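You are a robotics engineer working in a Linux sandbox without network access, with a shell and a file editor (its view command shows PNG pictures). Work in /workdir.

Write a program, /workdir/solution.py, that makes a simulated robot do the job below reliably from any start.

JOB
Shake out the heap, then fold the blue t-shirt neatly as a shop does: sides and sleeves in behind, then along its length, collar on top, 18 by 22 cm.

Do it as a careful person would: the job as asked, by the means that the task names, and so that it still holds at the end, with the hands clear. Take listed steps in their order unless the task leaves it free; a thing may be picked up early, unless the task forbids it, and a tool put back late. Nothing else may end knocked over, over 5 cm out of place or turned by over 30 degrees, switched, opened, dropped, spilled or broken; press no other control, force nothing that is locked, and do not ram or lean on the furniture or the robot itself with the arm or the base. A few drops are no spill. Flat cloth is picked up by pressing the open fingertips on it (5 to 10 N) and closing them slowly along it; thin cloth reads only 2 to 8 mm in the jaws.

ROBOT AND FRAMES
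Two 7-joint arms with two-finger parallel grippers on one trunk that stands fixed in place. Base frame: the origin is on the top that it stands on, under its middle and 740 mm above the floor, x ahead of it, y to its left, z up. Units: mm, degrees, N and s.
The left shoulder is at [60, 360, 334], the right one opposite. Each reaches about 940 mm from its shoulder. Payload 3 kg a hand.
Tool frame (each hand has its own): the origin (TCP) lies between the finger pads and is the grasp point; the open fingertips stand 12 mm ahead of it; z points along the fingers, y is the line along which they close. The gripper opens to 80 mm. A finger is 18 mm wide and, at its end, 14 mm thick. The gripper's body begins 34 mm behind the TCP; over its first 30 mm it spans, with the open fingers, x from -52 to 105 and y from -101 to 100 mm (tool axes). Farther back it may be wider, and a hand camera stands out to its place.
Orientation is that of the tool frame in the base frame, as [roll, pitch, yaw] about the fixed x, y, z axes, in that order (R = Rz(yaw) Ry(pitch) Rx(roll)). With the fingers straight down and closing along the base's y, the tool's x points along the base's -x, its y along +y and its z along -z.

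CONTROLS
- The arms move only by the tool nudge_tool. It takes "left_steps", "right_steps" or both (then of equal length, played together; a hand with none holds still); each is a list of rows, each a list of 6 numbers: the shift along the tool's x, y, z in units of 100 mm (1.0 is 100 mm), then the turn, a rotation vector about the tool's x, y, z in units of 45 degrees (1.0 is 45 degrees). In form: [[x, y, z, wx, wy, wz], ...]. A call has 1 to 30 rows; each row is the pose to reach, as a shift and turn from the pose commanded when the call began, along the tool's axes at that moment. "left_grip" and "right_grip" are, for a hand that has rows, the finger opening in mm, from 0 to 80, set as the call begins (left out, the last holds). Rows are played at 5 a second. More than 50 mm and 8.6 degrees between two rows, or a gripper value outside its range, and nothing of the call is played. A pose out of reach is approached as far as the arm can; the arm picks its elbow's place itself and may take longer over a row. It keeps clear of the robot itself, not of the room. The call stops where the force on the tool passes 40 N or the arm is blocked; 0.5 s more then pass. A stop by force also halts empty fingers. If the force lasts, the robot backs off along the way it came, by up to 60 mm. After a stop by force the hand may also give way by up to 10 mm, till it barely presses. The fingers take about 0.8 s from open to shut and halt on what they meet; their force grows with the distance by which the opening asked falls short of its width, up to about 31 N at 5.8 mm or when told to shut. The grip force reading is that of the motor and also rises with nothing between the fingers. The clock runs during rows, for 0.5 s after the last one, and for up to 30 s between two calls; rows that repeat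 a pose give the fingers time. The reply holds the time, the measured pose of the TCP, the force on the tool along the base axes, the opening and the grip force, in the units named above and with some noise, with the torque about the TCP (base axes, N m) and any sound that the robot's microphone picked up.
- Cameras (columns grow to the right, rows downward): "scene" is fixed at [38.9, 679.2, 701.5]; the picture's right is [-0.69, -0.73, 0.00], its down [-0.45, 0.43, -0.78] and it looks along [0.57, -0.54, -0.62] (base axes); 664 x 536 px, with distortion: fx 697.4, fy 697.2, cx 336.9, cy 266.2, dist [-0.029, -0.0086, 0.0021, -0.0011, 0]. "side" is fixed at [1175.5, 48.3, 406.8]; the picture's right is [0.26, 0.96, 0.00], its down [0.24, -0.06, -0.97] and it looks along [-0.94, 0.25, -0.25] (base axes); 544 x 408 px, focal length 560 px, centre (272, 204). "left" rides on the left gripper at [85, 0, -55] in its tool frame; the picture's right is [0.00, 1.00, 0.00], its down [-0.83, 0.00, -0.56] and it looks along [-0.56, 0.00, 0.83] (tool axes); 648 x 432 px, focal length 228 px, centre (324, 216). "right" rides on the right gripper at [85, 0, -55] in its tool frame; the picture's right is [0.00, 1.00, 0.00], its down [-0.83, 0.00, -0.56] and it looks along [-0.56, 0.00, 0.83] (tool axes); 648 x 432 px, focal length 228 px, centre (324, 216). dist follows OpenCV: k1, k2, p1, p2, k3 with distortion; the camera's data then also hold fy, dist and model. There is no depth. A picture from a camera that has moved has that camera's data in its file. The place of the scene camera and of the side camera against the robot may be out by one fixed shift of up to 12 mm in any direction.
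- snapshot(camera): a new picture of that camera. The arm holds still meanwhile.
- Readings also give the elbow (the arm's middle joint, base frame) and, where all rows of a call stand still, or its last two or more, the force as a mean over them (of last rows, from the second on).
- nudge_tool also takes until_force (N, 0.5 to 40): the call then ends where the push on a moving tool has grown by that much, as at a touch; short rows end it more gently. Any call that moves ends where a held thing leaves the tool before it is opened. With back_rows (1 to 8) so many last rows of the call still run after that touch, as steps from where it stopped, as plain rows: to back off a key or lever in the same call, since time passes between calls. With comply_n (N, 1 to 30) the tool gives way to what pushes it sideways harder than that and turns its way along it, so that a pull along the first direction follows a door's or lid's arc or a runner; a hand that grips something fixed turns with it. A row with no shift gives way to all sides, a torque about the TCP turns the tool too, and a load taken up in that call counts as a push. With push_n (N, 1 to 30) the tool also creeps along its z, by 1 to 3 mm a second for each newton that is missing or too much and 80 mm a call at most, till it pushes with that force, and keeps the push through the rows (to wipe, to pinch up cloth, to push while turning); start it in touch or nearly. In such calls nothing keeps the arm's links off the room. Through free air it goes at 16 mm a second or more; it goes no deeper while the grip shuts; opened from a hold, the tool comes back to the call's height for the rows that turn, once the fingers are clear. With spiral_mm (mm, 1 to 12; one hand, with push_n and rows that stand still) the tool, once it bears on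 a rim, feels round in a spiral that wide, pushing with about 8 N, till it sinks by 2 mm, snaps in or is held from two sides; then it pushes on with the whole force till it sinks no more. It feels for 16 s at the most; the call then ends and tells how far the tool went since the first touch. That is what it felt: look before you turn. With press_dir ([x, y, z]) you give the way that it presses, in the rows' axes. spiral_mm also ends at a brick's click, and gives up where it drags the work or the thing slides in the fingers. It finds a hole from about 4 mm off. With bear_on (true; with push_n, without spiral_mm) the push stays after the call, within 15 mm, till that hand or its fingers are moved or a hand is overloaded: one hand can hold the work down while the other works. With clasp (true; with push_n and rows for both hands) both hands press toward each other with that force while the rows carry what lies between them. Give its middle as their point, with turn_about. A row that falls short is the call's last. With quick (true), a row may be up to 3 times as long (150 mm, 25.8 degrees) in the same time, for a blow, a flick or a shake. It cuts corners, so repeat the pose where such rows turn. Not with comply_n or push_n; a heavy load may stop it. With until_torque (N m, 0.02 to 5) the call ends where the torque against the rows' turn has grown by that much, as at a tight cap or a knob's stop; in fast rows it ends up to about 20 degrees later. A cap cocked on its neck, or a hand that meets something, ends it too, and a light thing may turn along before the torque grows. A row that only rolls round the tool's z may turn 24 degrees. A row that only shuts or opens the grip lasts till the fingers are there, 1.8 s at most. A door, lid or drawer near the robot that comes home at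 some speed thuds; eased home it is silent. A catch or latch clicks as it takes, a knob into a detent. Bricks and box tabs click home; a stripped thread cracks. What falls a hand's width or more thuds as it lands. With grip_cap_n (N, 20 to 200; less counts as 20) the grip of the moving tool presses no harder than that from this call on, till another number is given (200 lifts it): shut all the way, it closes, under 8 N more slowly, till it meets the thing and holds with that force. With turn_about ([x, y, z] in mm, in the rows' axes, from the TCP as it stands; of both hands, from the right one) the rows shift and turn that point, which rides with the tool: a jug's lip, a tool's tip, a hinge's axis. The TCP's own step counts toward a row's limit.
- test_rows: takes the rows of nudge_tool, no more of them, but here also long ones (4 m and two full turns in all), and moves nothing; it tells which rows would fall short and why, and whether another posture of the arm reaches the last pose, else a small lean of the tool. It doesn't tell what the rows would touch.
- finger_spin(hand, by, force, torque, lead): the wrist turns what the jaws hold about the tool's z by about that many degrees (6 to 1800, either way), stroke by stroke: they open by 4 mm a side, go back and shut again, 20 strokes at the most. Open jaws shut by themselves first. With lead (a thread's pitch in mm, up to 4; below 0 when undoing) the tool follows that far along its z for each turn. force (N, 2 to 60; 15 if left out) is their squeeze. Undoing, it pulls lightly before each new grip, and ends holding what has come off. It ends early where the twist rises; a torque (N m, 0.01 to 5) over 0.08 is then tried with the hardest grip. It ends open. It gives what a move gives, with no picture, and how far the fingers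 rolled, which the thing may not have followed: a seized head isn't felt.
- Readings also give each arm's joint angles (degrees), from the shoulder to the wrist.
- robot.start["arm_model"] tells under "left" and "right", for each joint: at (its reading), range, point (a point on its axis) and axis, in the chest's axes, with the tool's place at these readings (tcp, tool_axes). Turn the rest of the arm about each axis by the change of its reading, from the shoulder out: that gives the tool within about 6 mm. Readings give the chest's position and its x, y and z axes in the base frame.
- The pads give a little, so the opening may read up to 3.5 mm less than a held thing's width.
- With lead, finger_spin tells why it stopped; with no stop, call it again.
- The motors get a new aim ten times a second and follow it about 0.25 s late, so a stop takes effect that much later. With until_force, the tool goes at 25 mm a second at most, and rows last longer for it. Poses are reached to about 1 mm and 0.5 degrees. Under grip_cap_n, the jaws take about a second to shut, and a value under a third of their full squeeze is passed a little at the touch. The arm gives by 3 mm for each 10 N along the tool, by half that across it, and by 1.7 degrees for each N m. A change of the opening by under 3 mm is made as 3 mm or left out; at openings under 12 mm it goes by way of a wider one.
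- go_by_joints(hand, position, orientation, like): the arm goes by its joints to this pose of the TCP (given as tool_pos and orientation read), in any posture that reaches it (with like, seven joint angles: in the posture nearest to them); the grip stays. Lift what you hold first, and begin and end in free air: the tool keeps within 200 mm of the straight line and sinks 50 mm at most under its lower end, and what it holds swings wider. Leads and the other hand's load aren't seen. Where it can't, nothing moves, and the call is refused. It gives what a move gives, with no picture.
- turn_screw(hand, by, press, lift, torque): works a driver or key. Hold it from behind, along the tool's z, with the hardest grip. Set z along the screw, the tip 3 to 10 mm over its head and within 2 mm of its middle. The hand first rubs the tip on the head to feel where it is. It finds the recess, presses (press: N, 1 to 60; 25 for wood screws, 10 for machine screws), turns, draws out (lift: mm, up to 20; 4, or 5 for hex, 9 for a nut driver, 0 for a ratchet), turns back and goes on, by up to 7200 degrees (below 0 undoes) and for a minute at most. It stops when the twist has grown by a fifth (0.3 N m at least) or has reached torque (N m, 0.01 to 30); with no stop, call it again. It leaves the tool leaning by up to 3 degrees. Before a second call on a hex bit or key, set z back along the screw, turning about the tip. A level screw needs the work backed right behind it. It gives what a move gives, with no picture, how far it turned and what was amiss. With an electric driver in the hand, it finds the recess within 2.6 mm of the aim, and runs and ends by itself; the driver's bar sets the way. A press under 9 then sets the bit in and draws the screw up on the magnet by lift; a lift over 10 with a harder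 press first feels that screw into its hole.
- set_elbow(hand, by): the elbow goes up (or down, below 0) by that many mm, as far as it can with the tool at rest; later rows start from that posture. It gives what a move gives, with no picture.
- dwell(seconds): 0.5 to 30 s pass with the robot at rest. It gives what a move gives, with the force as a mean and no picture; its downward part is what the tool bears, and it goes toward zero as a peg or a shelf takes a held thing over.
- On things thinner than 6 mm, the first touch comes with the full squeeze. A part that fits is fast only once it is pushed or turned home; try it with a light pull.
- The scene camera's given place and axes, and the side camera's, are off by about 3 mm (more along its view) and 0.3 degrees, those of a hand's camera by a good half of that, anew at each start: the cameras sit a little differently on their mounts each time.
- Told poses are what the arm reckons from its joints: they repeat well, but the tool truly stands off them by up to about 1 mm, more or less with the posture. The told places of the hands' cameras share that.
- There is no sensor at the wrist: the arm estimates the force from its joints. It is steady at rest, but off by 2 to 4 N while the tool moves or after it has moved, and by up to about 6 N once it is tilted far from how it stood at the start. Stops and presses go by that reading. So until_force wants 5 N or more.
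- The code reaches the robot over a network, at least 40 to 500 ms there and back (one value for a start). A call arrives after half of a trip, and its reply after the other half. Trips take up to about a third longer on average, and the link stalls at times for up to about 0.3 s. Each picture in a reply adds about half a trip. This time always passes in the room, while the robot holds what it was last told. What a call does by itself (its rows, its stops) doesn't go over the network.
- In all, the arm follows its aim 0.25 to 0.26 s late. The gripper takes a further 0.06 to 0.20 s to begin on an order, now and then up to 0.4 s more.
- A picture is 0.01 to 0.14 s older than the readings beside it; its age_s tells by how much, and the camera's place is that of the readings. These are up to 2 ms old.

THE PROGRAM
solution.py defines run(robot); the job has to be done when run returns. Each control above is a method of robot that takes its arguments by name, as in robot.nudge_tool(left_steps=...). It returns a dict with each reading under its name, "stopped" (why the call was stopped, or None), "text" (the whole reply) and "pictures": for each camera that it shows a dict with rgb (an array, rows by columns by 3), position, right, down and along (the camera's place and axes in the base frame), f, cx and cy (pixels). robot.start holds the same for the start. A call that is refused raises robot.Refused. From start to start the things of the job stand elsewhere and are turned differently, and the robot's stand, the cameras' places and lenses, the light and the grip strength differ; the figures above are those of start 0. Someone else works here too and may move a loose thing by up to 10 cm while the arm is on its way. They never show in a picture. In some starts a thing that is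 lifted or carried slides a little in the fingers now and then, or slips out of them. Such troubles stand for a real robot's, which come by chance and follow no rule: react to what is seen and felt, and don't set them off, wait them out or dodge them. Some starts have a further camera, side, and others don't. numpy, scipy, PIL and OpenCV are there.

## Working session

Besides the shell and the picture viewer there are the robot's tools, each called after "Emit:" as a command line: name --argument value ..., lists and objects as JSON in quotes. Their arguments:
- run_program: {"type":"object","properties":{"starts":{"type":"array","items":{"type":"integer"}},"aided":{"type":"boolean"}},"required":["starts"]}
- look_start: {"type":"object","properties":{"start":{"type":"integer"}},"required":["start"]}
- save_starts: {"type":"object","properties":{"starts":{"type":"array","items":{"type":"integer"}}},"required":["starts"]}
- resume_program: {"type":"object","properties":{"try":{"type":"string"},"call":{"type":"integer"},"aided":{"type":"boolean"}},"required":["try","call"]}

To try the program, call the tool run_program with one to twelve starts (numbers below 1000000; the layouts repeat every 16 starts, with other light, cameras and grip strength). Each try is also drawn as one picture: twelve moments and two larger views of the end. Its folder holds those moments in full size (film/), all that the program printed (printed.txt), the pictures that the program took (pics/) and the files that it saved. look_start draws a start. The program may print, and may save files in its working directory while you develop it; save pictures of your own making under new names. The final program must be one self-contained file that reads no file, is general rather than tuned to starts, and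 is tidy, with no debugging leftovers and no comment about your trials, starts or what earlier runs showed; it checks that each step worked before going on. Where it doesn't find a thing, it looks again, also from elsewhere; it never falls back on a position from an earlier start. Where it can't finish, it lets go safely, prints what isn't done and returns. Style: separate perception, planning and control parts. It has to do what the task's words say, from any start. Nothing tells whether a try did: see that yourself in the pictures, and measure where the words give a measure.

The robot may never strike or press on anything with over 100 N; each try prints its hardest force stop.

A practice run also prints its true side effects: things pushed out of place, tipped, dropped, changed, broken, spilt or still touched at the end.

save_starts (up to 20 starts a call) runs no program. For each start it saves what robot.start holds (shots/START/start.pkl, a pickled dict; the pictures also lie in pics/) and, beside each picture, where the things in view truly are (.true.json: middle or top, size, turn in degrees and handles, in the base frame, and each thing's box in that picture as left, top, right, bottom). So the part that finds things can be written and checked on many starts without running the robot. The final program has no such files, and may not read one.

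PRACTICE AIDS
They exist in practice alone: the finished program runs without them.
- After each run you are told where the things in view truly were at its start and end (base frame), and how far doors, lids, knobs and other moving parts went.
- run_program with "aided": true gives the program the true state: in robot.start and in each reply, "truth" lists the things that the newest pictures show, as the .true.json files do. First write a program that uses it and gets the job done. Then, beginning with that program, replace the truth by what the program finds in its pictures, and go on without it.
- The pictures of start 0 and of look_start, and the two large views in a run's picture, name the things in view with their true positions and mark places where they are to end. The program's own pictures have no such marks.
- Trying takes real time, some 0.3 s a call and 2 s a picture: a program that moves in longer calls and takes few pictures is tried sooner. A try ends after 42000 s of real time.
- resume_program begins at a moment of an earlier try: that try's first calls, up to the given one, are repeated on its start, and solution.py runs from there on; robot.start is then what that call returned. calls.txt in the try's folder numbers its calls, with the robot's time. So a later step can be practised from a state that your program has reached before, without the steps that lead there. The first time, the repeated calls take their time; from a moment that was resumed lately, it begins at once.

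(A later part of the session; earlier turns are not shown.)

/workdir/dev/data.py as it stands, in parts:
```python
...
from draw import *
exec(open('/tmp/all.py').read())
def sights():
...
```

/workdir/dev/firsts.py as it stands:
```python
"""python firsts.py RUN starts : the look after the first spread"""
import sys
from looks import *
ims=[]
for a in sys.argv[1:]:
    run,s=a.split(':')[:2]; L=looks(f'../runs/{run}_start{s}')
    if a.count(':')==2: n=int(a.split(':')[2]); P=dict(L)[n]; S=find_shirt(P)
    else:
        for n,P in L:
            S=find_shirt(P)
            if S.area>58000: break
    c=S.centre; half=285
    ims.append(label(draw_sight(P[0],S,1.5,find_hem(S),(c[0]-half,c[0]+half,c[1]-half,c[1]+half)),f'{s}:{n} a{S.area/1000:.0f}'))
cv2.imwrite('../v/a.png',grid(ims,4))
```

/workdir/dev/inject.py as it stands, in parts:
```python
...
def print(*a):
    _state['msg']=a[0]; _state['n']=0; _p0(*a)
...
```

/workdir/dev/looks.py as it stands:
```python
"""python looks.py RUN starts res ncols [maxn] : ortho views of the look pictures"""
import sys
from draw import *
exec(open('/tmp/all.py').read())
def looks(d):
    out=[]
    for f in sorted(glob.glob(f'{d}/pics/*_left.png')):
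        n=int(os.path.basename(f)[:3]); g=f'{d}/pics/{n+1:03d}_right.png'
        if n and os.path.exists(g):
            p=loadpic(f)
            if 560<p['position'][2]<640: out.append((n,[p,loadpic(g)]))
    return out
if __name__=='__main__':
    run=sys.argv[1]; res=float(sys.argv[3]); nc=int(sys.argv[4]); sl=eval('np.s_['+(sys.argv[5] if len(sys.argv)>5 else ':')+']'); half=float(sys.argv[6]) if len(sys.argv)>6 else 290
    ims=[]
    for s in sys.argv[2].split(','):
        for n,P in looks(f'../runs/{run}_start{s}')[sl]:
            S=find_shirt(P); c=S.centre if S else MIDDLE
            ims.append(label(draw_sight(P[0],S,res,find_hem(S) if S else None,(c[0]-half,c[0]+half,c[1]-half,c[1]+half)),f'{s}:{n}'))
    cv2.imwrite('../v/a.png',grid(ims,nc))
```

```bash
cd /workdir/dev; cat > /tmp/p.py <<'E'
import pickle,glob,numpy as np,re,sys
exec(open('/tmp/all.py').read())
rows=[]
for f in sorted(glob.glob('/workdir/runs/01[0-7]_*/log.txt')):
    kind=''; att=0; prev=[]
    for l in open(f):
        if l.startswith('##'):
            if 'Setback' not in l: kind=l[3:].strip(); att=0
            continue
        m=re.match(r'(\d+) t([\d.]+) w\d+ (.*?) L(\[.*?\]) F(\[.*?\]) g([\d.]+) R(\[.*?\]) F(\[.*?\]) g([\d.]+)(.*)\| (\S*)',l)
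        if not m: continue
        r=dict(n=int(m[1]),t=float(m[2]),opt=m[3],P=[eval(m[4]),eval(m[7])],F=[eval(m[5]),eval(m[8])],g=[float(m[6]),float(m[9])],T=eval(m[11]) if m[11] else None,stop='STOP' in m[10])
        prev.append(r)
        if len(prev)>3 and 'push_n' in prev[-2]['opt'] and 'grip=0' in prev[-2]['opt']:
            a,b,c,d=prev[-4:]
            for h,ch in enumerate('lr'):
                if ch+'grip=0' in c['opt']:
                    rows.append(dict(run=f.split('/')[3].replace('_start','.'),n=c['n'],kind=kind,att=att,h=h,two='lgrip' in c['opt'] and 'rgrip' in c['opt'],z0=a['P'][h][2],z1=b['P'][h][2],z2=c['P'][h][2],f0=a['F'][h],f1=b['F'][h],f2=c['F'][h],dt=c['t']-b['t'],g=d['g'][h],P=c['P'][h],T=a['T'],stop=c['stop']))
            att+=1
pickle.dump(rows,open('/tmp/pin.pkl','wb'))
print(len(rows))
from collections import Counter
C=Counter()
for r in rows:
    C[(r['run'][:3]=='017',r['kind'][-10:],r['att']>0,r['g']>1)]+=1
for k in sorted(C): print(k,C[k])
for r in rows:
    if r['g']<=1 or r['dt']<2.2: print(r['run'],r['n'],r['kind'][-8:],'att',r['att'],'LR'[r['h']],'two' if r['two'] else 'one',r['z0'],r['z1'],r['z2'],r['f0'],r['f1'],r['f2'],'dt %.1f'%r['dt'],'g',r['g'],r['P'][3:],'STOP' if r['stop'] else '')
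E
python /tmp/p.py
```

```text
655
(False, ' a side in', False, True) 132
(False, ' a side in', True, True) 1
(False, 'both hands', False, True) 2
(False, 'by its hem', False, False) 1
(False, 'by its hem', False, True) 103
(False, 'by its hem', True, False) 1
(False, 'by its hem', True, True) 2
(False, 'he side in', False, True) 4
(False, 'heap apart', False, True) 1
(False, 'r end over', False, False) 1
(False, 'r end over', False, True) 69
(False, 'r end over', True, True) 2
(False, 'wo corners', False, False) 5
(False, 'wo corners', False, True) 163
(False, 'wo corners', True, False) 9
(False, 'wo corners', True, True) 9
(True, ' a side in', False, True) 49
(True, 'both hands', False, True) 2
(True, 'by its hem', False, False) 6
(True, 'by its hem', False, True) 24
(True, 'by its hem', True, False) 8
(True, 'by its hem', True, True) 4
(True, 'r end over', False, False) 1
(True, 'r end over', False, True) 23
(True, 'r end over', True, True) 1
(True, 'wo corners', False, False) 1
(True, 'wo corners', False, True) 29
(True, 'wo corners', True, False) 1
(True, 'wo corners', True, True) 1
010.64 92  side in att 0 L two 27 19 18 [1, 0, 1] [0, 0, 2] [-1, 1, 5] dt 1.6 g 3.2 [41, 0, 0] 
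010.64 92  side in att 0 R two 27 16 15 [-4, 0, -3] [-1, 0, 1] [-1, -2, 2] dt 1.6 g 3.2 [41, 0, 0] 
010.64 108 end over att 0 L two 26 18 17 [0, -1, 1] [0, 1, 1] [-2, 1, 7] dt 1.6 g 2.6 [-49, 12, 0] 
010.64 108 end over att 0 R two 27 18 18 [-2, 1, -2] [0, -1, 10] [-2, -1, 9] dt 1.6 g 1.9 [-49, -24, 0] 
010.66 68  side in att 0 L two 27 15 15 [0, 0, -1] [-2, 1, 7] [0, 2, 8] dt 1.8 g 3.2 [44, 0, 0] 
010.66 68  side in att 0 R two 27 17 17 [-2, -1, -1] [-1, -1, 4] [-3, 0, 10] dt 1.8 g 2.6 [44, 0, 0] 
010.66 84  side in att 0 L two 27 17 16 [2, 0, -2] [-2, 1, 2] [-4, 0, 8] dt 2.1 g 3.8 [41, 0, 0] 
010.66 84  side in att 0 R two 27 16 15 [0, 1, -1] [1, -2, 1] [1, -6, 8] dt 2.1 g 4.2 [41, 0, 0] 
010.66 108 end over att 0 L two 27 19 17 [0, 1, 0] [-1, 2, 1] [0, 3, 7] dt 1.8 g 2.9 [-35, 12, 0] 
010.66 108 end over att 0 R two 26 18 17 [-1, -1, -1] [-1, -2, 5] [0, -2, 8] dt 1.8 g 1.9 [-50, -12, 0] 
010.67 17  corners att 0 L two 27 19 15 [-2, -2, 0] [-1, -1, 2] [-2, 1, 8] dt 1.5 g 3.4 [-104, 0, 0] 
010.67 17  corners att 0 R two 28 14 14 [-1, 2, -3] [-1, 0, 2] [-2, 0, 9] dt 1.5 g 3.2 [112, 0, 0] 
010.67 73  side in att 0 L two 27 15 15 [-1, 0, 0] [1, 0, 2] [-2, 0, 8] dt 1.6 g 3.1 [-4, 0, 0] 
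010.67 73  side in att 0 R two 27 15 15 [0, 1, -1] [1, 0, 4] [1, -3, 9] dt 1.6 g 3.4 [176, 0, 0] 
010.67 90  side in att 0 L two 27 18 16 [0, -1, 1] [0, -2, 0] [0, 0, 8] dt 1.8 g 3.6 [-2, 0, -1] 
010.67 90  side in att 0 R two 27 15 14 [0, 0, -2] [0, -2, 4] [-3, 3, 8] dt 1.8 g 3.6 [-2, 0, 0] 
010.72 93  corners att 0 L two 27 22 19 [1, 1, 2] [-1, 1, 2] [-3, 1, 8] dt 2.0 g 4.6 [-97, 0, 0] 
010.72 93  corners att 0 R two 26 22 17 [0, 0, 2] [0, 0, 2] [0, -1, 7] dt 2.0 g 2.2 [93, 0, 0] 
010.72 112  corners att 0 L two 27 22 20 [0, 0, 2] [-1, -1, 4] [0, 1, 6] dt 2.0 g 3.9 [-73, 0, 0] 
010.72 112  corners att 0 R two 26 22 18 [0, 1, 2] [0, 1, 4] [0, 1, 3] dt 2.0 g 40.0 [68, 0, 0] 
010.72 115  corners att 1 R one 26 23 22 [0, -1, 3] [0, 0, 3] [1, 1, 3] dt 1.2 g 40.0 [67, 0, 0] 
010.72 118  corners att 2 R one 27 23 22 [0, 1, 2] [0, 1, 3] [0, 1, 3] dt 1.2 g 40.0 [68, 0, 0] 
010.72 121  corners att 3 R one 26 22 21 [0, 0, 2] [0, 0, 3] [1, 0, 2] dt 1.2 g 32.1 [68, 0, 0] 
010.73 86  side in att 0 L two 27 18 17 [0, -1, 0] [1, 1, 1] [0, 1, 7] dt 2.0 g 2.9 [-93, -24, 0] STOP
010.73 86  side in att 0 R two 28 18 18 [0, 2, -1] [-1, 2, 0] [1, 2, 0] dt 2.0 g 2.5 [86, -24, 0] STOP
010.77 85  side in att 0 L two 27 19 18 [0, -1, -1] [1, 1, 0] [-1, -2, 9] dt 1.7 g 3.3 [-68, -24, -1] 
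010.77 85  side in att 0 R two 28 23 22 [0, 0, 3] [-1, 0, 3] [0, 0, 9] dt 1.7 g 2.4 [92, -24, 0] 
013.83 16  corners att 0 L two 27 17 15 [1, -1, 1] [0, -1, 1] [-1, -1, 8] dt 1.8 g 3.5 [-108, 0, 0] 
013.83 16  corners att 0 R two 27 20 15 [0, -1, 1] [0, 0, 1] [0, 0, 8] dt 1.8 g 1.8 [109, 0, 0] 
013.83 61  its hem att 0 L two 27 16 16 [1, -1, 0] [1, -1, 3] [-1, -5, 7] dt 2.0 g 3.8 [-22, 0, -1] 
013.83 61  its hem att 0 R two 27 16 14 [-1, 0, 0] [0, 0, 0] [-2, 2, 9] dt 2.0 g 3.1 [-21, 0, 1] 
013.83 79  its hem att 0 L two 26 21 20 [1, -1, 0] [1, -2, 2] [2, -2, 7] dt 1.7 g 3.8 [0, -24, 0] 
013.83 79  its hem att 0 R two 27 20 19 [1, 0, 0] [1, 0, 2] [2, 1, 7] dt 1.7 g 3.8 [0, -24, 0] 
013.84 98  side in att 0 L two 27 17 16 [-1, 0, 1] [0, 1, 0] [0, 0, 8] dt 1.8 g 3.2 [46, 0, 0] 
013.84 98  side in att 0 R two 27 24 22 [2, 0, 3] [1, 0, 4] [1, 0, 6] dt 1.8 g 2.2 [26, -24, 0] 
013.84 131 end over att 0 L two 26 18 17 [0, 1, 0] [0, -1, 5] [-1, 0, 7] dt 1.6 g 2.9 [-41, 12, 0] 
013.84 131 end over att 0 R two 27 21 21 [1, 1, 2] [1, 0, 2] [1, -1, 7] dt 1.6 g 1.8 [-41, -24, 0] 
013.92 77  side in att 0 L two 27 16 16 [0, 0, 0] [0, -1, 1] [-2, 0, 7] dt 1.7 g 2.9 [41, 0, 0] 
013.92 77  side in att 0 R two 27 16 16 [-2, 0, 0] [-1, 0, 4] [-2, -3, 8] dt 1.7 g 4.0 [41, 0, 0] 
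013.93 73  side in att 0 L two 26 19 16 [1, 0, 0] [-1, -1, 3] [0, 0, 8] dt 2.1 g 3.2 [1, 0, 0] 
013.93 73  side in att 0 R two 27 22 19 [-2, 0, 2] [-2, 1, 3] [-2, 0, 6] dt 2.1 g 2.0 [181, 0, 0] 
013.93 92  side in att 0 L two 27 17 16 [0, 0, 0] [0, 0, 2] [0, 0, 8] dt 1.9 g 3.2 [-179, 0, 0] 
013.93 92  side in att 0 R two 27 17 16 [-3, 0, 0] [-2, 0, 2] [-2, 0, 7] dt 1.9 g 2.4 [1, 0, 0] 
013.94 61  side in att 0 L two 26 15 15 [-1, 0, 1] [-2, 0, 2] [-2, 1, 8] dt 1.8 g 3.5 [43, 0, 0] 
013.94 61  side in att 0 R two 28 18 18 [0, -1, 1] [-1, -3, 3] [-3, -4, 9] dt 1.8 g 3.5 [43, 0, 0] 
013.94 77  side in att 0 L two 27 16 15 [2, 0, -1] [2, 0, 0] [-5, 1, 20] dt 1.4 g 2.9 [44, 0, 0] 
013.94 77  side in att 0 R two 26 18 18 [0, -1, 1] [0, -1, 2] [0, -2, 8] dt 1.4 g 2.9 [44, 0, 0] 
013.94 96 end over att 0 L two 26 18 18 [-1, 1, 0] [-1, 0, 2] [0, 0, 7] dt 1.6 g 2.6 [-47, 12, 0] 
013.94 96 end over att 0 R two 26 18 18 [-1, -1, 0] [-1, -2, 5] [0, -1, 8] dt 1.6 g 2.2 [-47, -24, 0] 
014.101 35 th hands att 0 L one 27 17 16 [0, 0, 0] [0, 2, 4] [0, 2, 8] dt 1.4 g 3.6 [-50, 0, 0] 
014.101 76  its hem att 0 L two 27 17 17 [0, 1, 0] [1, 1, 4] [0, -1, 1] dt 1.9 g 3.4 [-25, -24, 0] STOP
014.101 76  its hem att 0 R two 27 16 16 [-1, 2, 0] [1, 2, 1] [0, 1, 0] dt 1.9 g 2.9 [155, 12, 0] STOP
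014.101 95  side in att 0 L two 27 15 15 [-1, 2, -1] [-1, 1, 4] [-2, 2, 8] dt 1.7 g 3.6 [66, 0, 0] 
014.101 95  side in att 0 R two 27 16 16 [0, 0, -1] [0, 0, 4] [-2, 0, 8] dt 1.7 g 3.6 [66, 0, 0] 
014.102 16  corners att 0 L two 27 18 15 [-1, -1, 0] [-2, -1, 1] [-3, 1, 6] dt 1.9 g 3.1 [-132, 0, 0] 
014.102 16  corners att 0 R two 27 17 15 [1, -3, 0] [2, -1, 1] [-1, -2, 0] dt 1.9 g 2.7 [80, 0, 0] 
014.102 101  side in att 1 L one 25 19 18 [-1, -1, 2] [0, 1, 1] [-1, 0, 6] dt 1.9 g 2.7 [46, 0, 0] 
014.103 19  corners att 1 R one 25 21 17 [0, -3, 2] [1, -1, 2] [-1, -5, 7] dt 2.1 g 3.4 [58, 0, 0] 
014.103 62  side in att 0 L two 27 17 17 [0, -1, 1] [0, 0, 1] [-1, -1, 6] dt 1.8 g 4.2 [-43, 0, 0] 
014.103 62  side in att 0 R two 28 15 15 [0, 0, 1] [0, -1, 1] [-1, -3, 8] dt 1.8 g 3.4 [137, 0, 0] 
014.103 81  side in att 0 L two 27 16 16 [-2, 0, 0] [-2, -1, 3] [-2, 0, 8] dt 1.7 g 3.7 [-43, -12, 0] 
014.103 81  side in att 0 R two 27 18 17 [1, -2, 0] [0, -1, 1] [-1, -2, 8] dt 1.7 g 2.2 [137, 0, 0] 
014.104 54  corners att 0 L two 26 17 15 [0, 2, 0] [2, 2, -1] [2, 1, 8] dt 1.7 g 2.8 [-67, -12, 1] 
014.104 54  corners att 0 R two 28 19 16 [0, 0, 1] [-1, 0, 1] [-1, 1, 6] dt 1.7 g 3.2 [143, 0, 0] 
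014.104 82  its hem att 0 L two 27 17 16 [0, 0, 0] [0, -1, 0] [4, 0, 10] dt 1.4 g 3.2 [-88, 0, 1] 
014.104 82  its hem att 0 R two 28 15 15 [0, 0, 0] [-1, -3, 4] [-3, -4, 9] dt 1.4 g 2.8 [92, 0, 0] 
014.104 116  side in att 0 L two 27 16 16 [-1, 0, 0] [0, 1, 2] [1, 0, 8] dt 1.7 g 3.2 [40, 0, -1] 
014.104 116  side in att 0 R two 26 19 17 [0, -1, 1] [0, 1, 2] [-1, -3, 8] dt 1.7 g 2.8 [41, 0, 0] 
014.105 41  its hem att 0 L two 27 21 17 [0, 0, 2] [0, -1, 0] [0, -1, 8] dt 1.9 g 2.2 [-4, -12, 0] 
014.105 41  its hem att 0 R two 28 16 16 [0, 0, -1] [0, 0, 4] [0, 1, 6] dt 1.9 g 3.0 [176, 12, 0] 
014.105 62  side in att 0 L two 27 16 15 [0, -1, -1] [0, 0, 2] [-2, 0, 8] dt 1.6 g 2.6 [-91, 0, 0] 
014.105 62  side in att 0 R two 27 15 15 [2, 1, -1] [1, 1, 0] [-2, 0, 9] dt 1.6 g 3.7 [88, 0, 0] 
014.106 15 th hands att 0 L one 27 16 15 [-1, 0, 1] [-2, 0, 1] [-1, 0, 7] dt 1.2 g 3.1 [100, 0, 0] 
014.106 48  corners att 0 L two 26 16 14 [-1, 0, 0] [-1, 0, 0] [-1, -1, 2] dt 2.1 g 3.1 [-65, -12, 0] STOP
014.106 48  corners att 0 R two 27 15 14 [0, 0, -1] [-1, 0, -1] [0, -1, 0] dt 2.1 g 4.5 [74, 0, 0] STOP
014.106 91  its hem att 0 L two 26 17 16 [-1, 0, 0] [-2, 1, 4] [-2, -1, 7] dt 1.8 g 2.8 [-6, -12, 0] 
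014.106 91  its hem att 0 R two 27 19 18 [1, 1, 0] [1, 1, 1] [3, 3, 7] dt 1.8 g 3.1 [-6, -24, 0] 
014.106 110  side in att 0 L two 27 19 17 [0, 0, 1] [-1, 0, 1] [-1, 2, 8] dt 1.8 g 2.8 [-139, 0, 0] 
014.106 110  side in att 0 R two 27 15 15 [0, 0, 0] [-1, 0, 2] [0, -1, 8] dt 1.8 g 3.8 [41, 0, 0] 
014.106 127  side in att 0 L two 28 16 16 [-1, 0, 1] [-2, 1, 3] [-2, 1, 8] dt 1.4 g 4.2 [41, 0, 0] 
014.106 127  side in att 0 R two 27 17 17 [-1, 0, 0] [1, 1, 4] [0, 3, 16] dt 1.4 g 3.1 [41, -24, 0] 
014.108 112 end over att 0 L two 27 21 20 [1, 3, 2] [2, 1, 2] [2, 4, 8] dt 1.9 g 1.8 [35, -24, 0] 
014.108 112 end over att 0 R two 27 18 17 [0, 1, 0] [-1, 0, 3] [-4, 1, 13] dt 1.9 g 3.5 [35, 12, 0] 
014.109 44  its hem att 1 L one 25 20 19 [0, 0, 2] [1, 0, 2] [1, 1, 7] dt 1.8 g 1.3 [-182, 12, 0] 
014.109 79  side in att 0 L two 27 18 17 [0, 0, 1] [1, -1, 2] [0, 1, 9] dt 1.8 g 3.0 [-68, 0, 0] 
014.109 79  side in att 0 R two 27 21 20 [3, 1, 2] [2, 0, 2] [3, 2, 7] dt 1.8 g 3.0 [-68, 0, 0] 
014.109 96 end over att 0 L two 27 21 19 [0, -1, 1] [-1, -1, 2] [-1, -1, 7] dt 2.2 g 1.6 [22, 12, 0] 
014.109 96 end over att 0 R two 27 23 20 [1, 1, 3] [1, 1, 2] [1, -1, 6] dt 2.2 g 1.8 [22, -24, 0] 
014.111 60  side in att 0 L two 26 15 15 [0, 1, 0] [-2, -1, 4] [-4, -1, 9] dt 1.6 g 2.8 [65, 0, 0] 
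014.111 60  side in att 0 R two 26 16 15 [1, 1, 1] [2, 2, 1] [2, 2, 8] dt 1.6 g 4.2 [65, 0, 0] 
014.111 96 end over att 1 R one 24 17 17 [1, 1, -2] [0, 0, 8] [1, 3, 8] dt 2.0 g 3.4 [-25, 12, 0] 
014.96 66  side in att 0 L two 27 17 16 [0, 0, -1] [1, 0, 1] [0, 0, 4] dt 1.6 g 3.4 [40, 0, 0] 
014.96 66  side in att 0 R two 27 17 17 [1, -2, 1] [1, -2, 1] [2, 0, 2] dt 1.6 g 3.4 [40, -12, 0] 
014.96 82  side in att 0 L two 27 18 16 [0, 0, 0] [1, 1, 0] [0, 1, 8] dt 1.6 g 3.7 [38, 0, 0] 
014.96 82  side in att 0 R two 28 17 16 [1, -1, 1] [0, -2, 1] [1, -2, 4] dt 1.6 g 3.4 [38, -12, 0] 
014.96 98  side in att 0 L two 26 16 16 [0, 0, 0] [0, 0, 4] [-1, 2, 8] dt 2.2 g 4.1 [39, 0, 0] 
014.96 98  side in att 0 R two 27 19 16 [0, -1, 1] [1, -1, 1] [2, -1, 7] dt 2.2 g 2.7 [39, -12, 0] 
014.96 117 end over att 0 L two 27 17 16 [0, 0, 0] [1, 0, 2] [0, -1, 7] dt 1.2 g 3.7 [-51, 0, 0] 
014.96 117 end over att 0 R two 27 18 18 [0, -1, 0] [1, -1, 6] [-2, -2, 9] dt 1.2 g 3.4 [129, 12, 0] 
014.98 42  its hem att 0 L two 26 18 17 [0, 0, 0] [1, -1, 2] [1, 0, 8] dt 1.8 g 3.6 [-48, 12, 0] 
014.98 42  its hem att 0 R two 27 18 16 [0, 1, 1] [-1, 1, 1] [-1, 1, 8] dt 1.8 g 2.6 [132, 0, 0] 
014.98 61  side in att 0 L two 26 15 15 [-1, 0, 0] [0, 0, 2] [-1, -1, 8] dt 1.9 g 3.0 [40, 0, 0] 
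014.98 61  side in att 0 R two 26 19 16 [2, 1, 1] [1, 1, 2] [-1, 0, 7] dt 1.9 g 2.3 [40, 0, 0] 
014.98 107 end over att 0 L two 27 19 17 [-2, 0, 1] [0, -2, 2] [-2, 1, 6] dt 2.2 g 2.0 [-34, 12, -1] 
014.98 107 end over att 0 R two 27 19 18 [0, -1, -1] [1, 2, 5] [0, 0, 9] dt 2.2 g 2.0 [-48, -24, 0] 
014.99 82  side in att 0 L two 27 17 16 [-1, 0, 0] [-1, 1, 1] [-3, 2, 8] dt 2.1 g 3.2 [65, 0, 0] 
014.99 82  side in att 0 R two 26 22 20 [0, -1, 1] [-2, 0, 2] [0, -1, 6] dt 2.1 g 3.2 [46, 0, 0] 
015.113 85  side in att 0 L two 27 16 15 [1, 0, 0] [1, 0, 1] [0, 1, 8] dt 2.0 g 4.4 [-175, 0, 0] 
015.113 85  side in att 0 R two 27 16 15 [1, -1, 1] [2, -1, 1] [2, -2, 8] dt 2.0 g 3.9 [5, 0, 0] 
015.114 62  side in att 0 L two 26 16 15 [0, 2, 1] [0, 2, 2] [-2, 2, 7] dt 1.8 g 3.6 [41, 0, 0] 
015.114 62  side in att 0 R two 27 21 20 [-3, 0, 2] [-2, -1, 2] [-2, -1, 7] dt 1.8 g 3.6 [42, 0, 0] 
015.114 96  side in att 0 R one 28 23 21 [-3, -2, 2] [-2, -2, 4] [-3, -2, 6] dt 1.7 g 4.2 [44, 0, 0] 
015.114 123 end over att 0 L two 27 18 17 [0, 2, -1] [-1, 2, 2] [-2, 3, 8] dt 2.2 g 2.0 [-32, 0, -1] 
015.114 123 end over att 0 R two 27 23 20 [-2, 0, 2] [0, -2, 3] [-2, 0, 7] dt 2.2 g 2.0 [-47, -24, 0] 
015.115 38  its hem att 0 L two 27 22 19 [0, -1, 3] [2, 0, 2] [0, 0, 6] dt 2.0 g 2.6 [-4, -12, 0] 
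015.115 38  its hem att 0 R two 27 22 18 [0, -1, 2] [-1, 0, 2] [1, 0, 6] dt 2.0 g 2.4 [-4, -12, 0] 
015.115 57  side in att 0 L two 27 21 19 [1, 0, 1] [0, 0, 1] [-2, 1, 9] dt 1.9 g 3.4 [1, 0, 0] 
015.115 57  side in att 0 R two 28 20 18 [0, 0, 2] [0, 1, 0] [1, 0, 7] dt 1.9 g 2.6 [1, 0, 0] 
015.115 75  side in att 0 L two 27 22 19 [0, 1, 2] [0, 0, 1] [2, -1, 6] dt 1.8 g 2.6 [-179, 0, 0] 
015.115 75  side in att 0 R two 27 17 17 [0, 0, 1] [1, 0, 2] [1, 1, 7] dt 1.8 g 3.4 [0, 0, 0] 
015.115 130  corners att 0 L two 27 23 20 [1, -1, 2] [1, -1, 2] [0, 0, 4] dt 1.5 g 5.0 [-133, 0, 0] STOP
015.115 130  corners att 0 R two 27 19 14 [0, -1, 0] [0, -1, 1] [0, 0, 2] dt 1.5 g 3.8 [40, -12, 0] STOP
015.115 214  corners att 0 L two 27 23 19 [-1, -1, 4] [-2, -2, 2] [-1, -1, 8] dt 2.0 g 3.4 [-125, -24, 0] 
015.115 214  corners att 0 R two 27 22 20 [0, 0, 2] [0, -1, 2] [0, -1, 8] dt 2.0 g 3.2 [42, -12, 0] 
015.116 82  side in att 0 L two 27 17 16 [0, -1, 1] [0, -1, 1] [0, -1, 7] dt 2.1 g 3.1 [-180, 0, 0] 
015.116 82  side in att 0 R two 27 18 16 [-1, 1, 1] [-1, 0, 0] [-3, 0, 7] dt 2.1 g 3.5 [0, 0, 0] 
015.118 73  corners att 0 L two 26 14 14 [0, 1, 0] [0, 0, 3] [0, 0, 2] dt 1.8 g 3.4 [-132, 0, 0] STOP
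015.118 73  corners att 0 R two 27 16 16 [-1, 1, -1] [0, 1, 0] [-2, 1, 4] dt 1.8 g 4.0 [35, -12, 0] STOP
015.118 92  corners att 0 L two 27 18 16 [0, -1, 1] [0, 0, 0] [0, 0, 0] dt 1.5 g 3.1 [-128, 0, 0] STOP
015.118 92  corners att 0 R two 27 17 16 [-1, 0, -1] [-1, 0, 0] [0, -2, 0] dt 1.5 g 3.7 [116, -12, 0] STOP
015.118 130  corners att 0 L two 28 18 18 [2, 0, 1] [1, 1, 0] [0, 2, 0] dt 1.3 g 3.1 [-79, 0, 0] STOP
015.118 130  corners att 0 R two 28 18 15 [-1, 0, -2] [0, 1, 0] [-1, 0, -1] dt 1.3 g 2.8 [94, -24, 0] STOP
015.118 153  its hem att 0 L two 27 19 18 [1, 1, 0] [-1, 1, 0] [-1, 0, 8] dt 1.4 g 2.8 [20, 0, 0] 
015.118 153  its hem att 0 R two 28 15 15 [0, 1, 0] [-1, 0, 4] [-2, 3, 7] dt 1.4 g 2.5 [200, 0, 0] 
015.118 173  side in att 0 L two 28 18 17 [1, 0, 0] [1, -1, 0] [1, 1, 8] dt 1.5 g 3.4 [-44, 0, 0] 
015.118 173  side in att 0 R two 26 16 16 [1, 0, 0] [-1, 1, 1] [-3, 1, 10] dt 1.5 g 2.5 [-44, 0, 0] 
015.118 190  side in att 0 L two 27 19 18 [1, 0, 0] [1, 0, 1] [-1, 0, 8] dt 1.6 g 3.4 [-42, 0, 0] 
015.118 190  side in att 0 R two 26 15 15 [-1, 0, 0] [-1, 0, 4] [-1, 0, 7] dt 1.6 g 3.1 [-42, 0, 0] 
015.118 207 end over att 0 L two 26 22 20 [1, -1, 0] [0, 1, 3] [2, 0, 8] dt 1.6 g 1.6 [48, -24, -1] 
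015.118 207 end over att 0 R two 26 18 18 [0, 1, 0] [-1, 0, 4] [0, -1, 7] dt 1.6 g 3.4 [48, 12, 0] 
< truncated lines 171-185 >
... 2.0 g 3.3 [41, 0, 0] 
015.119 64  side in att 0 R two 27 19 17 [-1, 0, 0] [-1, 0, 1] [-2, -2, 8] dt 2.0 g 3.7 [42, 0, 0] 
015.119 85  side in att 0 R one 26 18 17 [-1, -1, 1] [0, -1, 2] [-1, -2, 8] dt 1.8 g 3.5 [42, 0, 0] 
015.119 102  side in att 0 L two 27 22 20 [-1, -1, 2] [-1, -1, 2] [-2, -1, 6] dt 2.1 g 2.1 [50, 0, 0] 
015.119 102  side in att 0 R two 27 18 17 [-1, -1, 0] [-1, -1, 1] [0, 0, 8] dt 2.1 g 3.4 [50, 0, 0] 
015.120 56  corners att 0 L two 27 16 14 [0, 0, -1] [1, -1, -1] [0, -1, 9] dt 1.6 g 2.7 [-80, -12, 0] 
015.120 56  corners att 0 R two 27 20 17 [2, 0, 2] [3, 1, 1] [1, -1, 7] dt 1.6 g 2.7 [152, 0, 0] 
015.120 81  its hem att 0 L two 27 17 16 [1, -1, 0] [2, -2, 1] [3, -3, 6] dt 2.0 g 3.3 [47, 0, 0] 
015.120 81  its hem att 0 R two 27 17 16 [2, -1, 1] [3, -1, 2] [1, 1, 7] dt 2.0 g 3.6 [47, 0, 0] 
015.120 100  side in att 0 L two 28 15 15 [1, -1, -3] [0, 0, 6] [1, 1, 8] dt 1.8 g 4.2 [21, 0, 0] 
015.120 100  side in att 0 R two 27 21 19 [1, 0, 1] [2, -1, 1] [3, 0, 8] dt 1.8 g 3.3 [21, 0, 0] 
015.120 117  side in att 0 L two 27 16 16 [2, 0, 0] [-1, -1, 4] [0, -1, 9] dt 1.7 g 3.6 [31, 0, -1] 
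015.120 117  side in att 0 R two 26 17 15 [2, 0, 1] [1, -1, 0] [2, 0, 8] dt 1.7 g 2.7 [31, 0, 0] 
015.120 322  its hem att 0 L two 26 16 16 [2, -1, -2] [2, 0, 1] [5, -1, 8] dt 1.8 g 3.6 [-97, 0, 0] 
015.120 322  its hem att 0 R two 27 19 18 [2, 0, 1] [2, 0, 2] [-1, 0, 7] dt 1.8 g 3.9 [84, 0, 0] 
015.120 341  its hem att 0 L two 27 17 16 [0, 2, 0] [0, 0, 0] [1, -1, 8] dt 1.6 g 3.6 [45, 0, -1] 
015.120 341  its hem att 0 R two 27 16 16 [2, 0, 1] [2, 1, 4] [0, 1, 9] dt 1.6 g 4.2 [45, 0, 0] 
015.120 360  corners att 0 L two 27 15 15 [1, 0, -1] [-1, 1, 4] [-1, -2, 7] dt 2.2 g 3.9 [-171, 0, 0] 
015.120 360  corners att 0 R two 26 19 16 [2, -1, 1] [3, 1, 1] [3, -2, 16] dt 2.2 g 1.8 [45, -12, 0] 
015.121 92  side in att 0 L two 26 16 16 [-1, 0, 1] [0, 1, 2] [-3, 0, 8] dt 2.1 g 3.6 [-88, 0, 0] 
015.121 92  side in att 0 R two 27 16 15 [2, 1, 0] [0, 1, 0] [-2, 0, 7] dt 2.1 g 3.6 [92, 0, 0] 
015.121 143  corners att 0 L two 27 21 20 [1, 0, 1] [0, 0, 4] [0, 1, 4] dt 1.7 g 3.9 [-46, 1, 0] STOP
015.121 143  corners att 0 R two 27 17 12 [1, 0, 0] [1, 0, 0] [0, 1, 0] dt 1.7 g 3.9 [121, 0, 0] STOP
015.121 183  its hem att 0 L two 27 18 16 [0, 0, 0] [-1, 0, 1] [-1, 2, 6] dt 1.9 g 2.4 [-61, 12, 0] 
015.121 183  its hem att 0 R two 27 16 16 [1, 1, 1] [1, 1, 2] [-1, -1, 8] dt 1.9 g 2.4 [119, 0, 0] 
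015.121 203  its hem att 0 L two 26 21 18 [0, -1, 2] [0, 1, 1] [-2, -1, 8] dt 2.0 g 2.1 [1, 0, 0] 
015.121 203  its hem att 0 R two 26 18 17 [0, 1, 1] [0, 1, 1] [0, 1, 7] dt 2.0 g 2.4 [1, 0, 0] 
015.121 261  side in att 0 L two 27 17 16 [0, 0, 0] [0, 0, 2] [0, 0, 6] dt 1.6 g 3.3 [5, 0, 0] 
015.121 261  side in att 0 R two 27 15 14 [1, 0, 0] [0, 1, 1] [-2, 0, 7] dt 1.6 g 3.0 [5, 0, 0] 
015.121 279  side in att 0 L two 28 16 15 [0, 1, 0] [0, -1, 1] [-1, 2, 9] dt 1.7 g 3.3 [4, 0, 0] 
015.121 279  side in att 0 R two 28 14 14 [1, 1, -1] [0, 0, 4] [0, -2, 8] dt 1.7 g 2.4 [4, 0, 0] 
015.123 16  corners att 0 R two 27 21 15 [0, 1, 1] [0, 2, 2] [-1, 2, 8] dt 2.6 g 0.0 [108, 0, 0] 
015.123 20  corners att 1 R one 27 18 16 [1, 2, 0] [1, 0, 2] [1, 0, 8] dt 1.8 g 2.5 [108, 0, 0] 
015.123 66  side in att 0 L two 27 19 17 [0, 0, 1] [0, 0, 2] [-1, 0, 7] dt 2.2 g 4.8 [-6, 0, 0] 
015.123 66  side in att 0 R two 26 21 19 [1, 1, 2] [0, 0, 1] [-1, -1, 5] dt 2.2 g 3.2 [175, 0, 0] 
015.123 103 end over att 0 L two 27 21 17 [-1, 0, 2] [0, 0, 2] [-1, 0, 8] dt 2.2 g 3.5 [-94, 0, 0] 
015.123 103 end over att 0 R two 28 20 17 [0, 2, 0] [-2, 0, 2] [-1, 0, 9] dt 2.2 g 0.0 [86, 12, 0] 
015.124 16  corners att 0 R two 28 23 17 [0, 4, 2] [0, 2, 1] [-1, 2, 5] dt 2.8 g 0.0 [73, -24, 0] 
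015.124 21  corners att 1 R one 47 44 44 [0, 4, 2] [-1, 4, 2] [-1, 4, 2] dt 1.1 g 0.0 [72, -24, 0] 
015.124 26  corners att 2 R one 49 45 44 [-1, 3, 1] [-1, 4, 1] [0, 2, 2] dt 1.2 g 0.0 [73, -24, 0] 
015.124 31  corners att 3 R one 49 44 44 [0, 3, 1] [0, 2, 2] [0, 2, 2] dt 1.1 g 0.0 [73, -24, 0] 
015.124 47  corners att 0 R two 27 24 17 [1, 2, 3] [1, 4, 1] [2, 5, 9] dt 3.4 g 0.0 [72, -24, 0] 
015.124 51  corners att 1 R one 27 23 17 [2, 4, 0] [1, 2, 2] [0, 5, 7] dt 5.5 g 0.2 [72, -24, 0] 
015.124 56  corners att 2 R one 44 39 39 [1, 2, 1] [1, 3, 0] [1, 2, 0] dt 1.2 g 0.0 [72, -24, 0] 
015.124 61  corners att 3 R one 45 41 40 [0, 3, 0] [2, 4, 1] [2, 4, 0] dt 1.2 g 0.0 [72, -24, 0] 
015.124 77  corners att 0 R two 28 23 17 [2, 4, 1] [0, 2, 0] [1, 2, 3] dt 2.6 g 0.0 [70, -24, 0] 
015.124 81  corners att 1 R one 27 22 23 [-1, 4, 2] [1, 1, 1] [0, 1, 1] dt 1.2 g 0.0 [71, -24, 0] 
015.124 85  corners att 2 R one 27 24 17 [1, 1, 3] [2, 3, 3] [-1, 2, 7] dt 5.6 g 0.0 [71, -24, 0] 
015.124 90  corners att 3 R one 40 36 36 [1, 2, 1] [1, 3, 1] [1, 2, 1] dt 1.1 g 0.0 [71, -24, 0] 
015.124 106  corners att 0 L two 26 15 14 [1, 1, 0] [-1, 0, 0] [-2, 3, 8] dt 1.3 g 5.3 [-128, 11, 0] 
015.124 106  corners att 0 R two 26 22 21 [-1, 2, 2] [1, 2, 1] [1, 4, 2] dt 1.3 g 0.0 [76, -24, 0] 
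015.124 110  corners att 1 R one 26 23 22 [2, 3, 3] [0, 4, 3] [0, 3, 1] dt 1.2 g 1.5 [75, -24, 0] 
015.124 163  corners att 0 L two 27 16 15 [1, 0, -1] [1, 1, 0] [2, 3, 9] dt 2.2 g 3.8 [-12, -24, 0] 
015.124 163  corners att 0 R two 26 18 15 [1, 1, 1] [0, 2, 2] [-1, 1, 9] dt 2.2 g 4.0 [143, 0, 0] 
015.124 221  corners att 0 L two 28 14 12 [1, 0, 0] [1, 1, 0] [0, 0, 7] dt 1.9 g 4.0 [-178, 0, 0] 
015.124 221  corners att 0 R two 27 16 14 [1, 0, 1] [1, -2, 1] [0, -1, 8] dt 1.9 g 3.6 [-31, -12, 1] 
015.125 67  side in att 0 L two 27 17 16 [0, 0, 0] [0, 2, 0] [0, 1, 7] dt 1.6 g 4.0 [-90, 0, 0] 
015.125 67  side in att 0 R two 26 16 16 [-1, 1, -2] [1, -1, 8] [-1, 2, 7] dt 1.6 g 3.6 [90, 0, 0] 
015.126 64  side in att 0 L two 26 15 15 [-1, 2, 1] [1, 0, 5] [0, 1, 8] dt 1.5 g 3.9 [41, 0, 0] 
015.126 64  side in att 0 R two 27 20 17 [0, 1, 1] [1, 0, 0] [2, 0, 7] dt 1.5 g 3.0 [42, 0, 0] 
017.145 42  its hem att 0 L two 27 20 17 [1, 0, 1] [0, 0, 1] [0, 0, 1] dt 1.6 g 0.0 [-182, 12, 0] 
017.145 42  its hem att 0 R two 27 16 17 [0, -1, -2] [0, -1, 3] [0, 0, 2] dt 1.6 g 3.0 [-2, -11, 0] 
017.145 46  its hem att 1 L one 28 21 16 [1, 0, 2] [2, 0, 1] [3, -1, 6] dt 2.8 g 0.0 [-182, 12, 0] 
017.145 50  its hem att 2 L one 27 19 16 [0, 1, 0] [1, 1, 1] [-1, 2, 15] dt 2.2 g 2.1 [-182, 12, 0] 
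017.145 88  side in att 0 L two 27 18 17 [2, 1, 1] [1, 0, 0] [0, 0, 5] dt 1.8 g 3.2 [-205, 12, 0] 
017.145 88  side in att 0 R two 28 17 17 [-1, -2, -1] [0, -3, 3] [-1, -2, 7] dt 1.8 g 2.3 [-45, 0, 0] 
017.145 108 end over att 0 L two 27 22 19 [0, 0, 2] [1, 0, 2] [1, 1, 6] dt 2.0 g 2.3 [-134, 12, 0] 
017.145 108 end over att 0 R two 26 17 16 [-1, -1, 0] [-2, -2, 4] [-1, -2, 8] dt 2.0 g 2.8 [210, 0, 0] 
017.146 16  corners att 0 R two 28 22 15 [1, -1, 2] [1, -1, 2] [-1, -3, 7] dt 5.9 g 0.0 [94, 0, 0] 
017.146 20  corners att 1 R one 27 22 16 [1, -1, 3] [0, 0, 3] [2, -1, 7] dt 3.3 g 0.0 [94, 0, 0] 
017.146 55  its hem att 0 R two 27 22 16 [1, 0, 4] [2, 0, 3] [1, 0, 8] dt 5.8 g 0.0 [136, 12, 0] 
017.146 59  its hem att 1 R one 27 22 20 [2, -1, 2] [1, 0, 2] [0, 0, 2] dt 1.5 g 0.0 [137, 12, 0] 
017.146 63  its hem att 2 R one 26 22 20 [0, 1, 3] [0, 0, 3] [0, 0, 3] dt 1.5 g 0.0 [137, 12, 0] 
017.146 67  its hem att 3 R one 27 21 20 [1, -1, 2] [2, -1, 2] [3, -1, 2] dt 1.8 g 0.0 [136, 12, 0] 
017.146 105  its hem att 0 R two 27 21 15 [1, 0, 2] [2, -1, 3] [2, -2, 8] dt 2.5 g 0.0 [132, 0, 0] 
017.146 128  side in att 0 L two 27 22 19 [-2, 0, 2] [-1, 0, 4] [-2, 1, 8] dt 2.2 g 3.2 [47, 0, 0] 
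017.146 128  side in att 0 R two 26 21 19 [2, 0, 1] [4, 0, 2] [3, 0, 5] dt 2.2 g 3.6 [47, 0, 0] 
017.146 164 end over att 0 L two 27 22 17 [-1, -2, 2] [-2, -2, 2] [-4, -3, 7] dt 2.8 g 0.0 [-43, 0, 0] 
017.146 168 end over att 1 L one 27 17 17 [-2, -1, 0] [-2, -2, 2] [-4, -2, 9] dt 1.8 g 2.1 [-43, 0, 0] 
017.148 63  side in att 0 L two 27 22 20 [1, 0, 1] [1, 0, 3] [1, 0, 7] dt 1.5 g 2.3 [-47, 0, 0] 
017.148 63  side in att 0 R two 27 16 16 [2, 0, 2] [5, -2, 1] [3, -2, 7] dt 1.5 g 3.6 [-47, 0, 0] 
017.148 80  side in att 0 L two 26 22 20 [0, 0, 2] [0, 0, 2] [-1, 1, 7] dt 1.8 g 2.6 [-28, -12, 0] 
017.148 80  side in att 0 R two 27 19 18 [3, 0, -1] [5, 1, -1] [4, 0, 7] dt 1.8 g 2.3 [-48, -12, 0] 
017.148 98 end over att 0 L two 27 19 18 [0, 0, 1] [0, 0, 2] [0, 1, 7] dt 1.6 g 3.3 [42, -12, 0] 
017.148 98 end over att 0 R two 27 18 17 [2, 2, 0] [3, 1, 1] [3, 0, 7] dt 1.6 g 2.0 [42, 12, 0] 
017.149 81  its hem att 0 L two 27 22 19 [0, 0, 1] [0, 0, 1] [1, 0, 7] dt 1.9 g 2.6 [21, 0, 0] 
017.149 81  its hem att 0 R two 28 18 18 [0, 2, 1] [2, -1, 1] [0, 1, 3] dt 1.9 g 3.1 [21, -12, 0] 
017.149 101  side in att 0 L two 27 20 18 [-1, 0, 1] [0, 0, 2] [-2, 0, 8] dt 1.9 g 3.1 [2, 0, 0] 
017.149 101  side in att 0 R two 27 20 18 [-1, 0, 1] [0, 0, 2] [0, -2, 7] dt 1.9 g 2.9 [182, 0, 0] 
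017.149 139 end over att 0 L two 27 22 20 [0, 0, 2] [1, -1, 2] [0, 0, 7] dt 1.9 g 2.6 [-90, 0, 0] 
017.149 139 end over att 0 R two 28 20 19 [0, 1, 1] [-1, 1, 2] [-2, -1, 8] dt 1.9 g 1.8 [90, 0, 0] 
017.150 45  its hem att 0 L two 27 16 16 [-1, -1, -2] [0, 0, 1] [1, 0, 0] dt 1.3 g 3.5 [-50, 12, 0] STOP
017.150 45  its hem att 0 R two 28 15 15 [-1, 1, 0] [0, 0, 1] [-2, -2, 2] dt 1.3 g 3.1 [129, 0, 0] STOP
017.150 64  side in att 0 L two 27 14 14 [-2, 0, -4] [-4, 1, 12] [-3, 1, 8] dt 2.1 g 3.1 [44, 0, 0] 
017.150 64  side in att 0 R two 27 22 18 [0, 1, 2] [0, 1, 2] [-2, 0, 7] dt 2.1 g 3.1 [44, 0, 0] 
017.150 81  side in att 0 L two 27 15 15 [1, 1, -2] [0, 1, 0] [0, 1, 7] dt 1.8 g 3.1 [43, 0, 0] 
017.150 81  side in att 0 R two 27 21 16 [0, 1, 1] [-2, 0, 0] [-2, -2, 8] dt 1.8 g 2.0 [43, 0, 0] 
017.150 97  side in att 0 R one 28 22 19 [-1, 1, 2] [0, 1, 1] [0, -1, 6] dt 2.1 g 3.5 [45, 0, 0] 
017.151 64  side in att 0 L two 27 15 16 [0, 0, 0] [-2, 0, 6] [0, 1, 8] dt 1.6 g 3.0 [42, 0, 0] 
017.151 64  side in att 0 R two 27 17 16 [-1, 0, 0] [0, -3, 4] [1, -1, 8] dt 1.6 g 3.6 [42, 0, 0] 
017.151 81  side in att 0 L two 27 17 15 [0, 0, 0] [1, -1, 0] [-3, -1, 16] dt 1.4 g 3.0 [41, 0, 0] 
017.151 81  side in att 0 R two 27 18 17 [-1, -1, 1] [0, -1, -2] [0, -4, 12] dt 1.4 g 3.3 [41, 0, -1] 
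017.151 103 end over att 0 L two 27 20 18 [1, 0, 1] [1, 0, 2] [1, 0, 8] dt 1.8 g 2.0 [-48, 12, 0] 
017.151 103 end over att 0 R two 27 19 19 [1, -2, -1] [1, -1, 1] [1, 0, 8] dt 1.8 g 3.6 [-48, -24, 0] 
017.153 52  its hem att 0 L two 27 17 17 [0, -1, 0] [1, 1, 1] [-1, 0, 8] dt 2.0 g 3.4 [-2, -24, -1] STOP
017.153 52  its hem att 0 R two 27 22 17 [1, 0, 2] [0, 0, 2] [0, 1, 4] dt 2.0 g 4.2 [198, 12, 0] STOP
017.153 72  side in att 0 L two 27 17 15 [-2, -1, 0] [0, -1, 3] [-2, 1, 7] dt 2.1 g 2.3 [-92, 0, 0] 
017.153 72  side in att 0 R two 27 21 17 [0, 0, 1] [1, 1, 1] [-1, 1, 6] dt 2.1 g 3.4 [88, 0, 0] 
017.153 89  side in att 0 L two 27 20 18 [-2, 1, 1] [0, 0, 1] [-2, -1, 8] dt 2.0 g 3.4 [-92, -24, 0] 
017.153 89  side in att 0 R two 26 18 17 [1, 0, 0] [1, 2, 0] [0, 2, 8] dt 2.0 g 3.4 [88, -24, 0] 
017.153 106 end over att 0 L two 27 21 20 [0, 0, 2] [1, -2, 2] [-1, 1, 7] dt 1.7 g 2.3 [-7, 12, 0] 
017.153 106 end over att 0 R two 27 22 21 [1, 0, 2] [1, 0, 2] [2, 0, 7] dt 1.7 g 1.9 [-7, -24, 0] 
017.154 78  side in att 0 L two 26 18 17 [1, -1, 0] [-2, 0, 1] [0, 0, 8] dt 1.6 g 3.6 [44, 0, 0] 
017.154 78  side in att 0 R two 27 17 17 [-5, 0, -1] [-2, 0, 7] [-6, -4, 19] dt 1.6 g 4.0 [44, -24, 0] 
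017.154 96  side in att 0 L two 27 16 16 [-2, 0, 0] [0, 0, 3] [0, 0, 1] dt 1.7 g 4.7 [44, 0, 0] STOP
017.154 96  side in att 0 R two 26 16 16 [-3, -1, 0] [-4, 0, 1] [-4, -2, 4] dt 1.7 g 3.6 [44, -11, 1] STOP
017.154 113 end over att 0 L two 27 17 16 [-1, -1, 0] [-1, -2, -1] [-1, 1, 8] dt 1.2 g 3.6 [-61, 12, 0] 
017.154 113 end over att 0 R two 28 18 18 [-2, -3, -1] [-2, -2, 6] [-1, -1, 7] dt 1.2 g 2.9 [-46, -23, 0] 
017.155 50  its hem att 0 R two 26 22 15 [0, 1, 1] [2, 1, 1] [1, 1, 2] dt 5.8 g 0.0 [22, 0, 0] STOP
017.155 54  its hem att 1 R one 28 17 17 [0, 1, 0] [0, 0, -1] [-1, 2, 7] dt 1.5 g 2.7 [22, 0, 0] 
017.155 96  its hem att 0 L two 27 15 14 [0, 2, -1] [0, 2, 4] [-1, 2, 7] dt 1.6 g 3.2 [-98, 0, 0] 
017.155 96  its hem att 0 R two 26 22 21 [0, 1, 1] [0, 1, 1] [-1, 2, 7] dt 1.6 g 1.9 [82, -24, 0] 
017.155 115  side in att 0 L two 26 18 17 [0, 3, 0] [1, 1, 1] [-1, 4, 10] dt 1.7 g 3.0 [-69, 0, 0] 
017.155 115  side in att 0 R two 27 16 15 [0, 3, -1] [-1, 2, -1] [-1, 2, 8] dt 1.7 g 2.4 [-69, 0, 0] 
017.155 133  side in att 0 L two 27 17 16 [1, 2, 0] [-1, 1, 1] [-2, 1, 9] dt 1.7 g 3.2 [-70, 0, 0] 
017.155 133  side in att 0 R two 28 14 14 [-1, 0, -1] [0, 1, 4] [-2, 1, 8] dt 1.7 g 3.2 [-70, 0, 0] 
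017.157 16  corners att 0 L two 27 18 18 [0, 0, 0] [1, 1, 2] [0, 1, 8] dt 1.6 g 2.9 [-56, -12, 0] 
017.157 16  corners att 0 R two 27 19 15 [1, 1, 1] [2, 2, 1] [1, 0, 8] dt 1.6 g 2.2 [123, 0, 0] 
017.157 49  its hem att 0 L two 26 17 16 [0, 0, 0] [2, 0, 0] [0, -2, 9] dt 2.0 g 2.4 [-3, -12, 0] 
017.157 49  its hem att 0 R two 27 18 16 [1, 0, 0] [2, 0, 1] [2, -3, 12] dt 2.0 g 2.4 [178, 12, 0] 
017.157 68  side in att 0 L two 27 19 17 [0, 1, 1] [1, 1, 0] [-1, 2, 8] dt 1.8 g 2.4 [-90, 0, 0] 
017.157 68  side in att 0 R two 27 17 16 [3, 1, 1] [2, 0, 3] [0, 0, 9] dt 1.8 g 3.4 [90, 0, 0] 
017.157 106 end over att 0 L two 28 19 17 [1, 1, 1] [0, 1, 3] [0, 2, 9] dt 2.2 g 1.7 [-2, 12, 0] 
017.157 106 end over att 0 R two 27 21 18 [2, 0, 1] [3, 2, 2] [0, 0, 7] dt 2.2 g 2.9 [177, 12, 0] 
017.158 16  corners att 0 L two 27 16 15 [0, 0, 0] [-2, 0, 1] [-2, -2, 7] dt 2.0 g 4.3 [-126, 0, 0] 
017.158 16  corners att 0 R two 27 20 16 [-1, 0, 0] [1, 0, 2] [0, 0, 8] dt 2.0 g 2.2 [84, 0, 0] 
017.158 61  side in att 0 L two 27 15 15 [0, -2, 0] [-1, -1, 5] [1, -1, 7] dt 2.0 g 3.6 [47, 0, 0] 
017.158 61  side in att 0 R two 26 20 18 [0, 0, 1] [2, 1, 2] [0, -2, 7] dt 2.0 g 3.4 [47, 0, 0] 
017.158 101 end over att 0 L two 26 18 18 [0, -2, -2] [-1, -2, 3] [-1, 0, 7] dt 2.2 g 2.9 [-44, 12, 0] 
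017.158 101 end over att 0 R two 28 24 20 [0, 0, 2] [1, 1, 2] [0, -1, 7] dt 2.2 g 1.9 [136, 11, 0] 
017.159 42  its hem att 0 R two 26 22 15 [-1, 0, 2] [0, 0, 2] [-1, 0, 6] dt 3.0 g 0.0 [150, 0, 0] 
017.159 46  its hem att 1 R one 27 22 15 [0, 1, 2] [1, 0, 2] [-1, -1, 8] dt 3.2 g 0.0 [150, 0, 0] 
017.159 50  its hem att 2 R one 26 22 15 [0, 1, 1] [-1, 0, 2] [-2, 0, 6] dt 2.8 g 0.0 [150, 0, 0] 
017.159 54  its hem att 3 R one 27 22 22 [-1, 1, 2] [-1, 1, 1] [-1, 1, 1] dt 1.6 g 0.0 [150, 0, 0] 
017.159 96  its hem att 0 L two 27 21 16 [-1, 1, 1] [-1, 2, 1] [0, 3, 11] dt 3.5 g 0.0 [-52, 12, 0] 
017.159 100  its hem att 1 L one 27 18 16 [0, 0, 0] [0, 1, 0] [0, 2, 9] dt 2.1 g 0.0 [-52, 12, 0] 
017.159 104  its hem att 2 L one 28 18 16 [0, 0, 0] [0, 0, 0] [1, -1, 2] dt 1.6 g 3.3 [-51, 12, 0] 
017.159 123  side in att 0 L two 28 14 14 [0, 0, -1] [-2, 0, 3] [-2, 1, 7] dt 1.8 g 3.3 [41, 0, 0] 
017.159 123  side in att 0 R two 27 23 21 [0, 1, 2] [-1, 0, 2] [-2, 0, 7] dt 1.8 g 3.7 [41, 0, 0] 
017.159 141  side in att 0 L two 26 16 16 [-1, 0, 1] [0, 0, 0] [-3, 2, 9] dt 2.1 g 3.3 [41, 0, 0] 
017.159 141  side in att 0 R two 26 19 18 [0, 0, 1] [0, 0, 2] [-1, -2, 7] dt 2.1 g 3.3 [220, 0, 0] 
```

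```bash
cd /workdir/dev; python firsts.py 017:145 017:146 017:148 017:149 017:150 017:151 017:153 017:154 017:155 017:157 017:158 017:159
```

```text
(no output)
```

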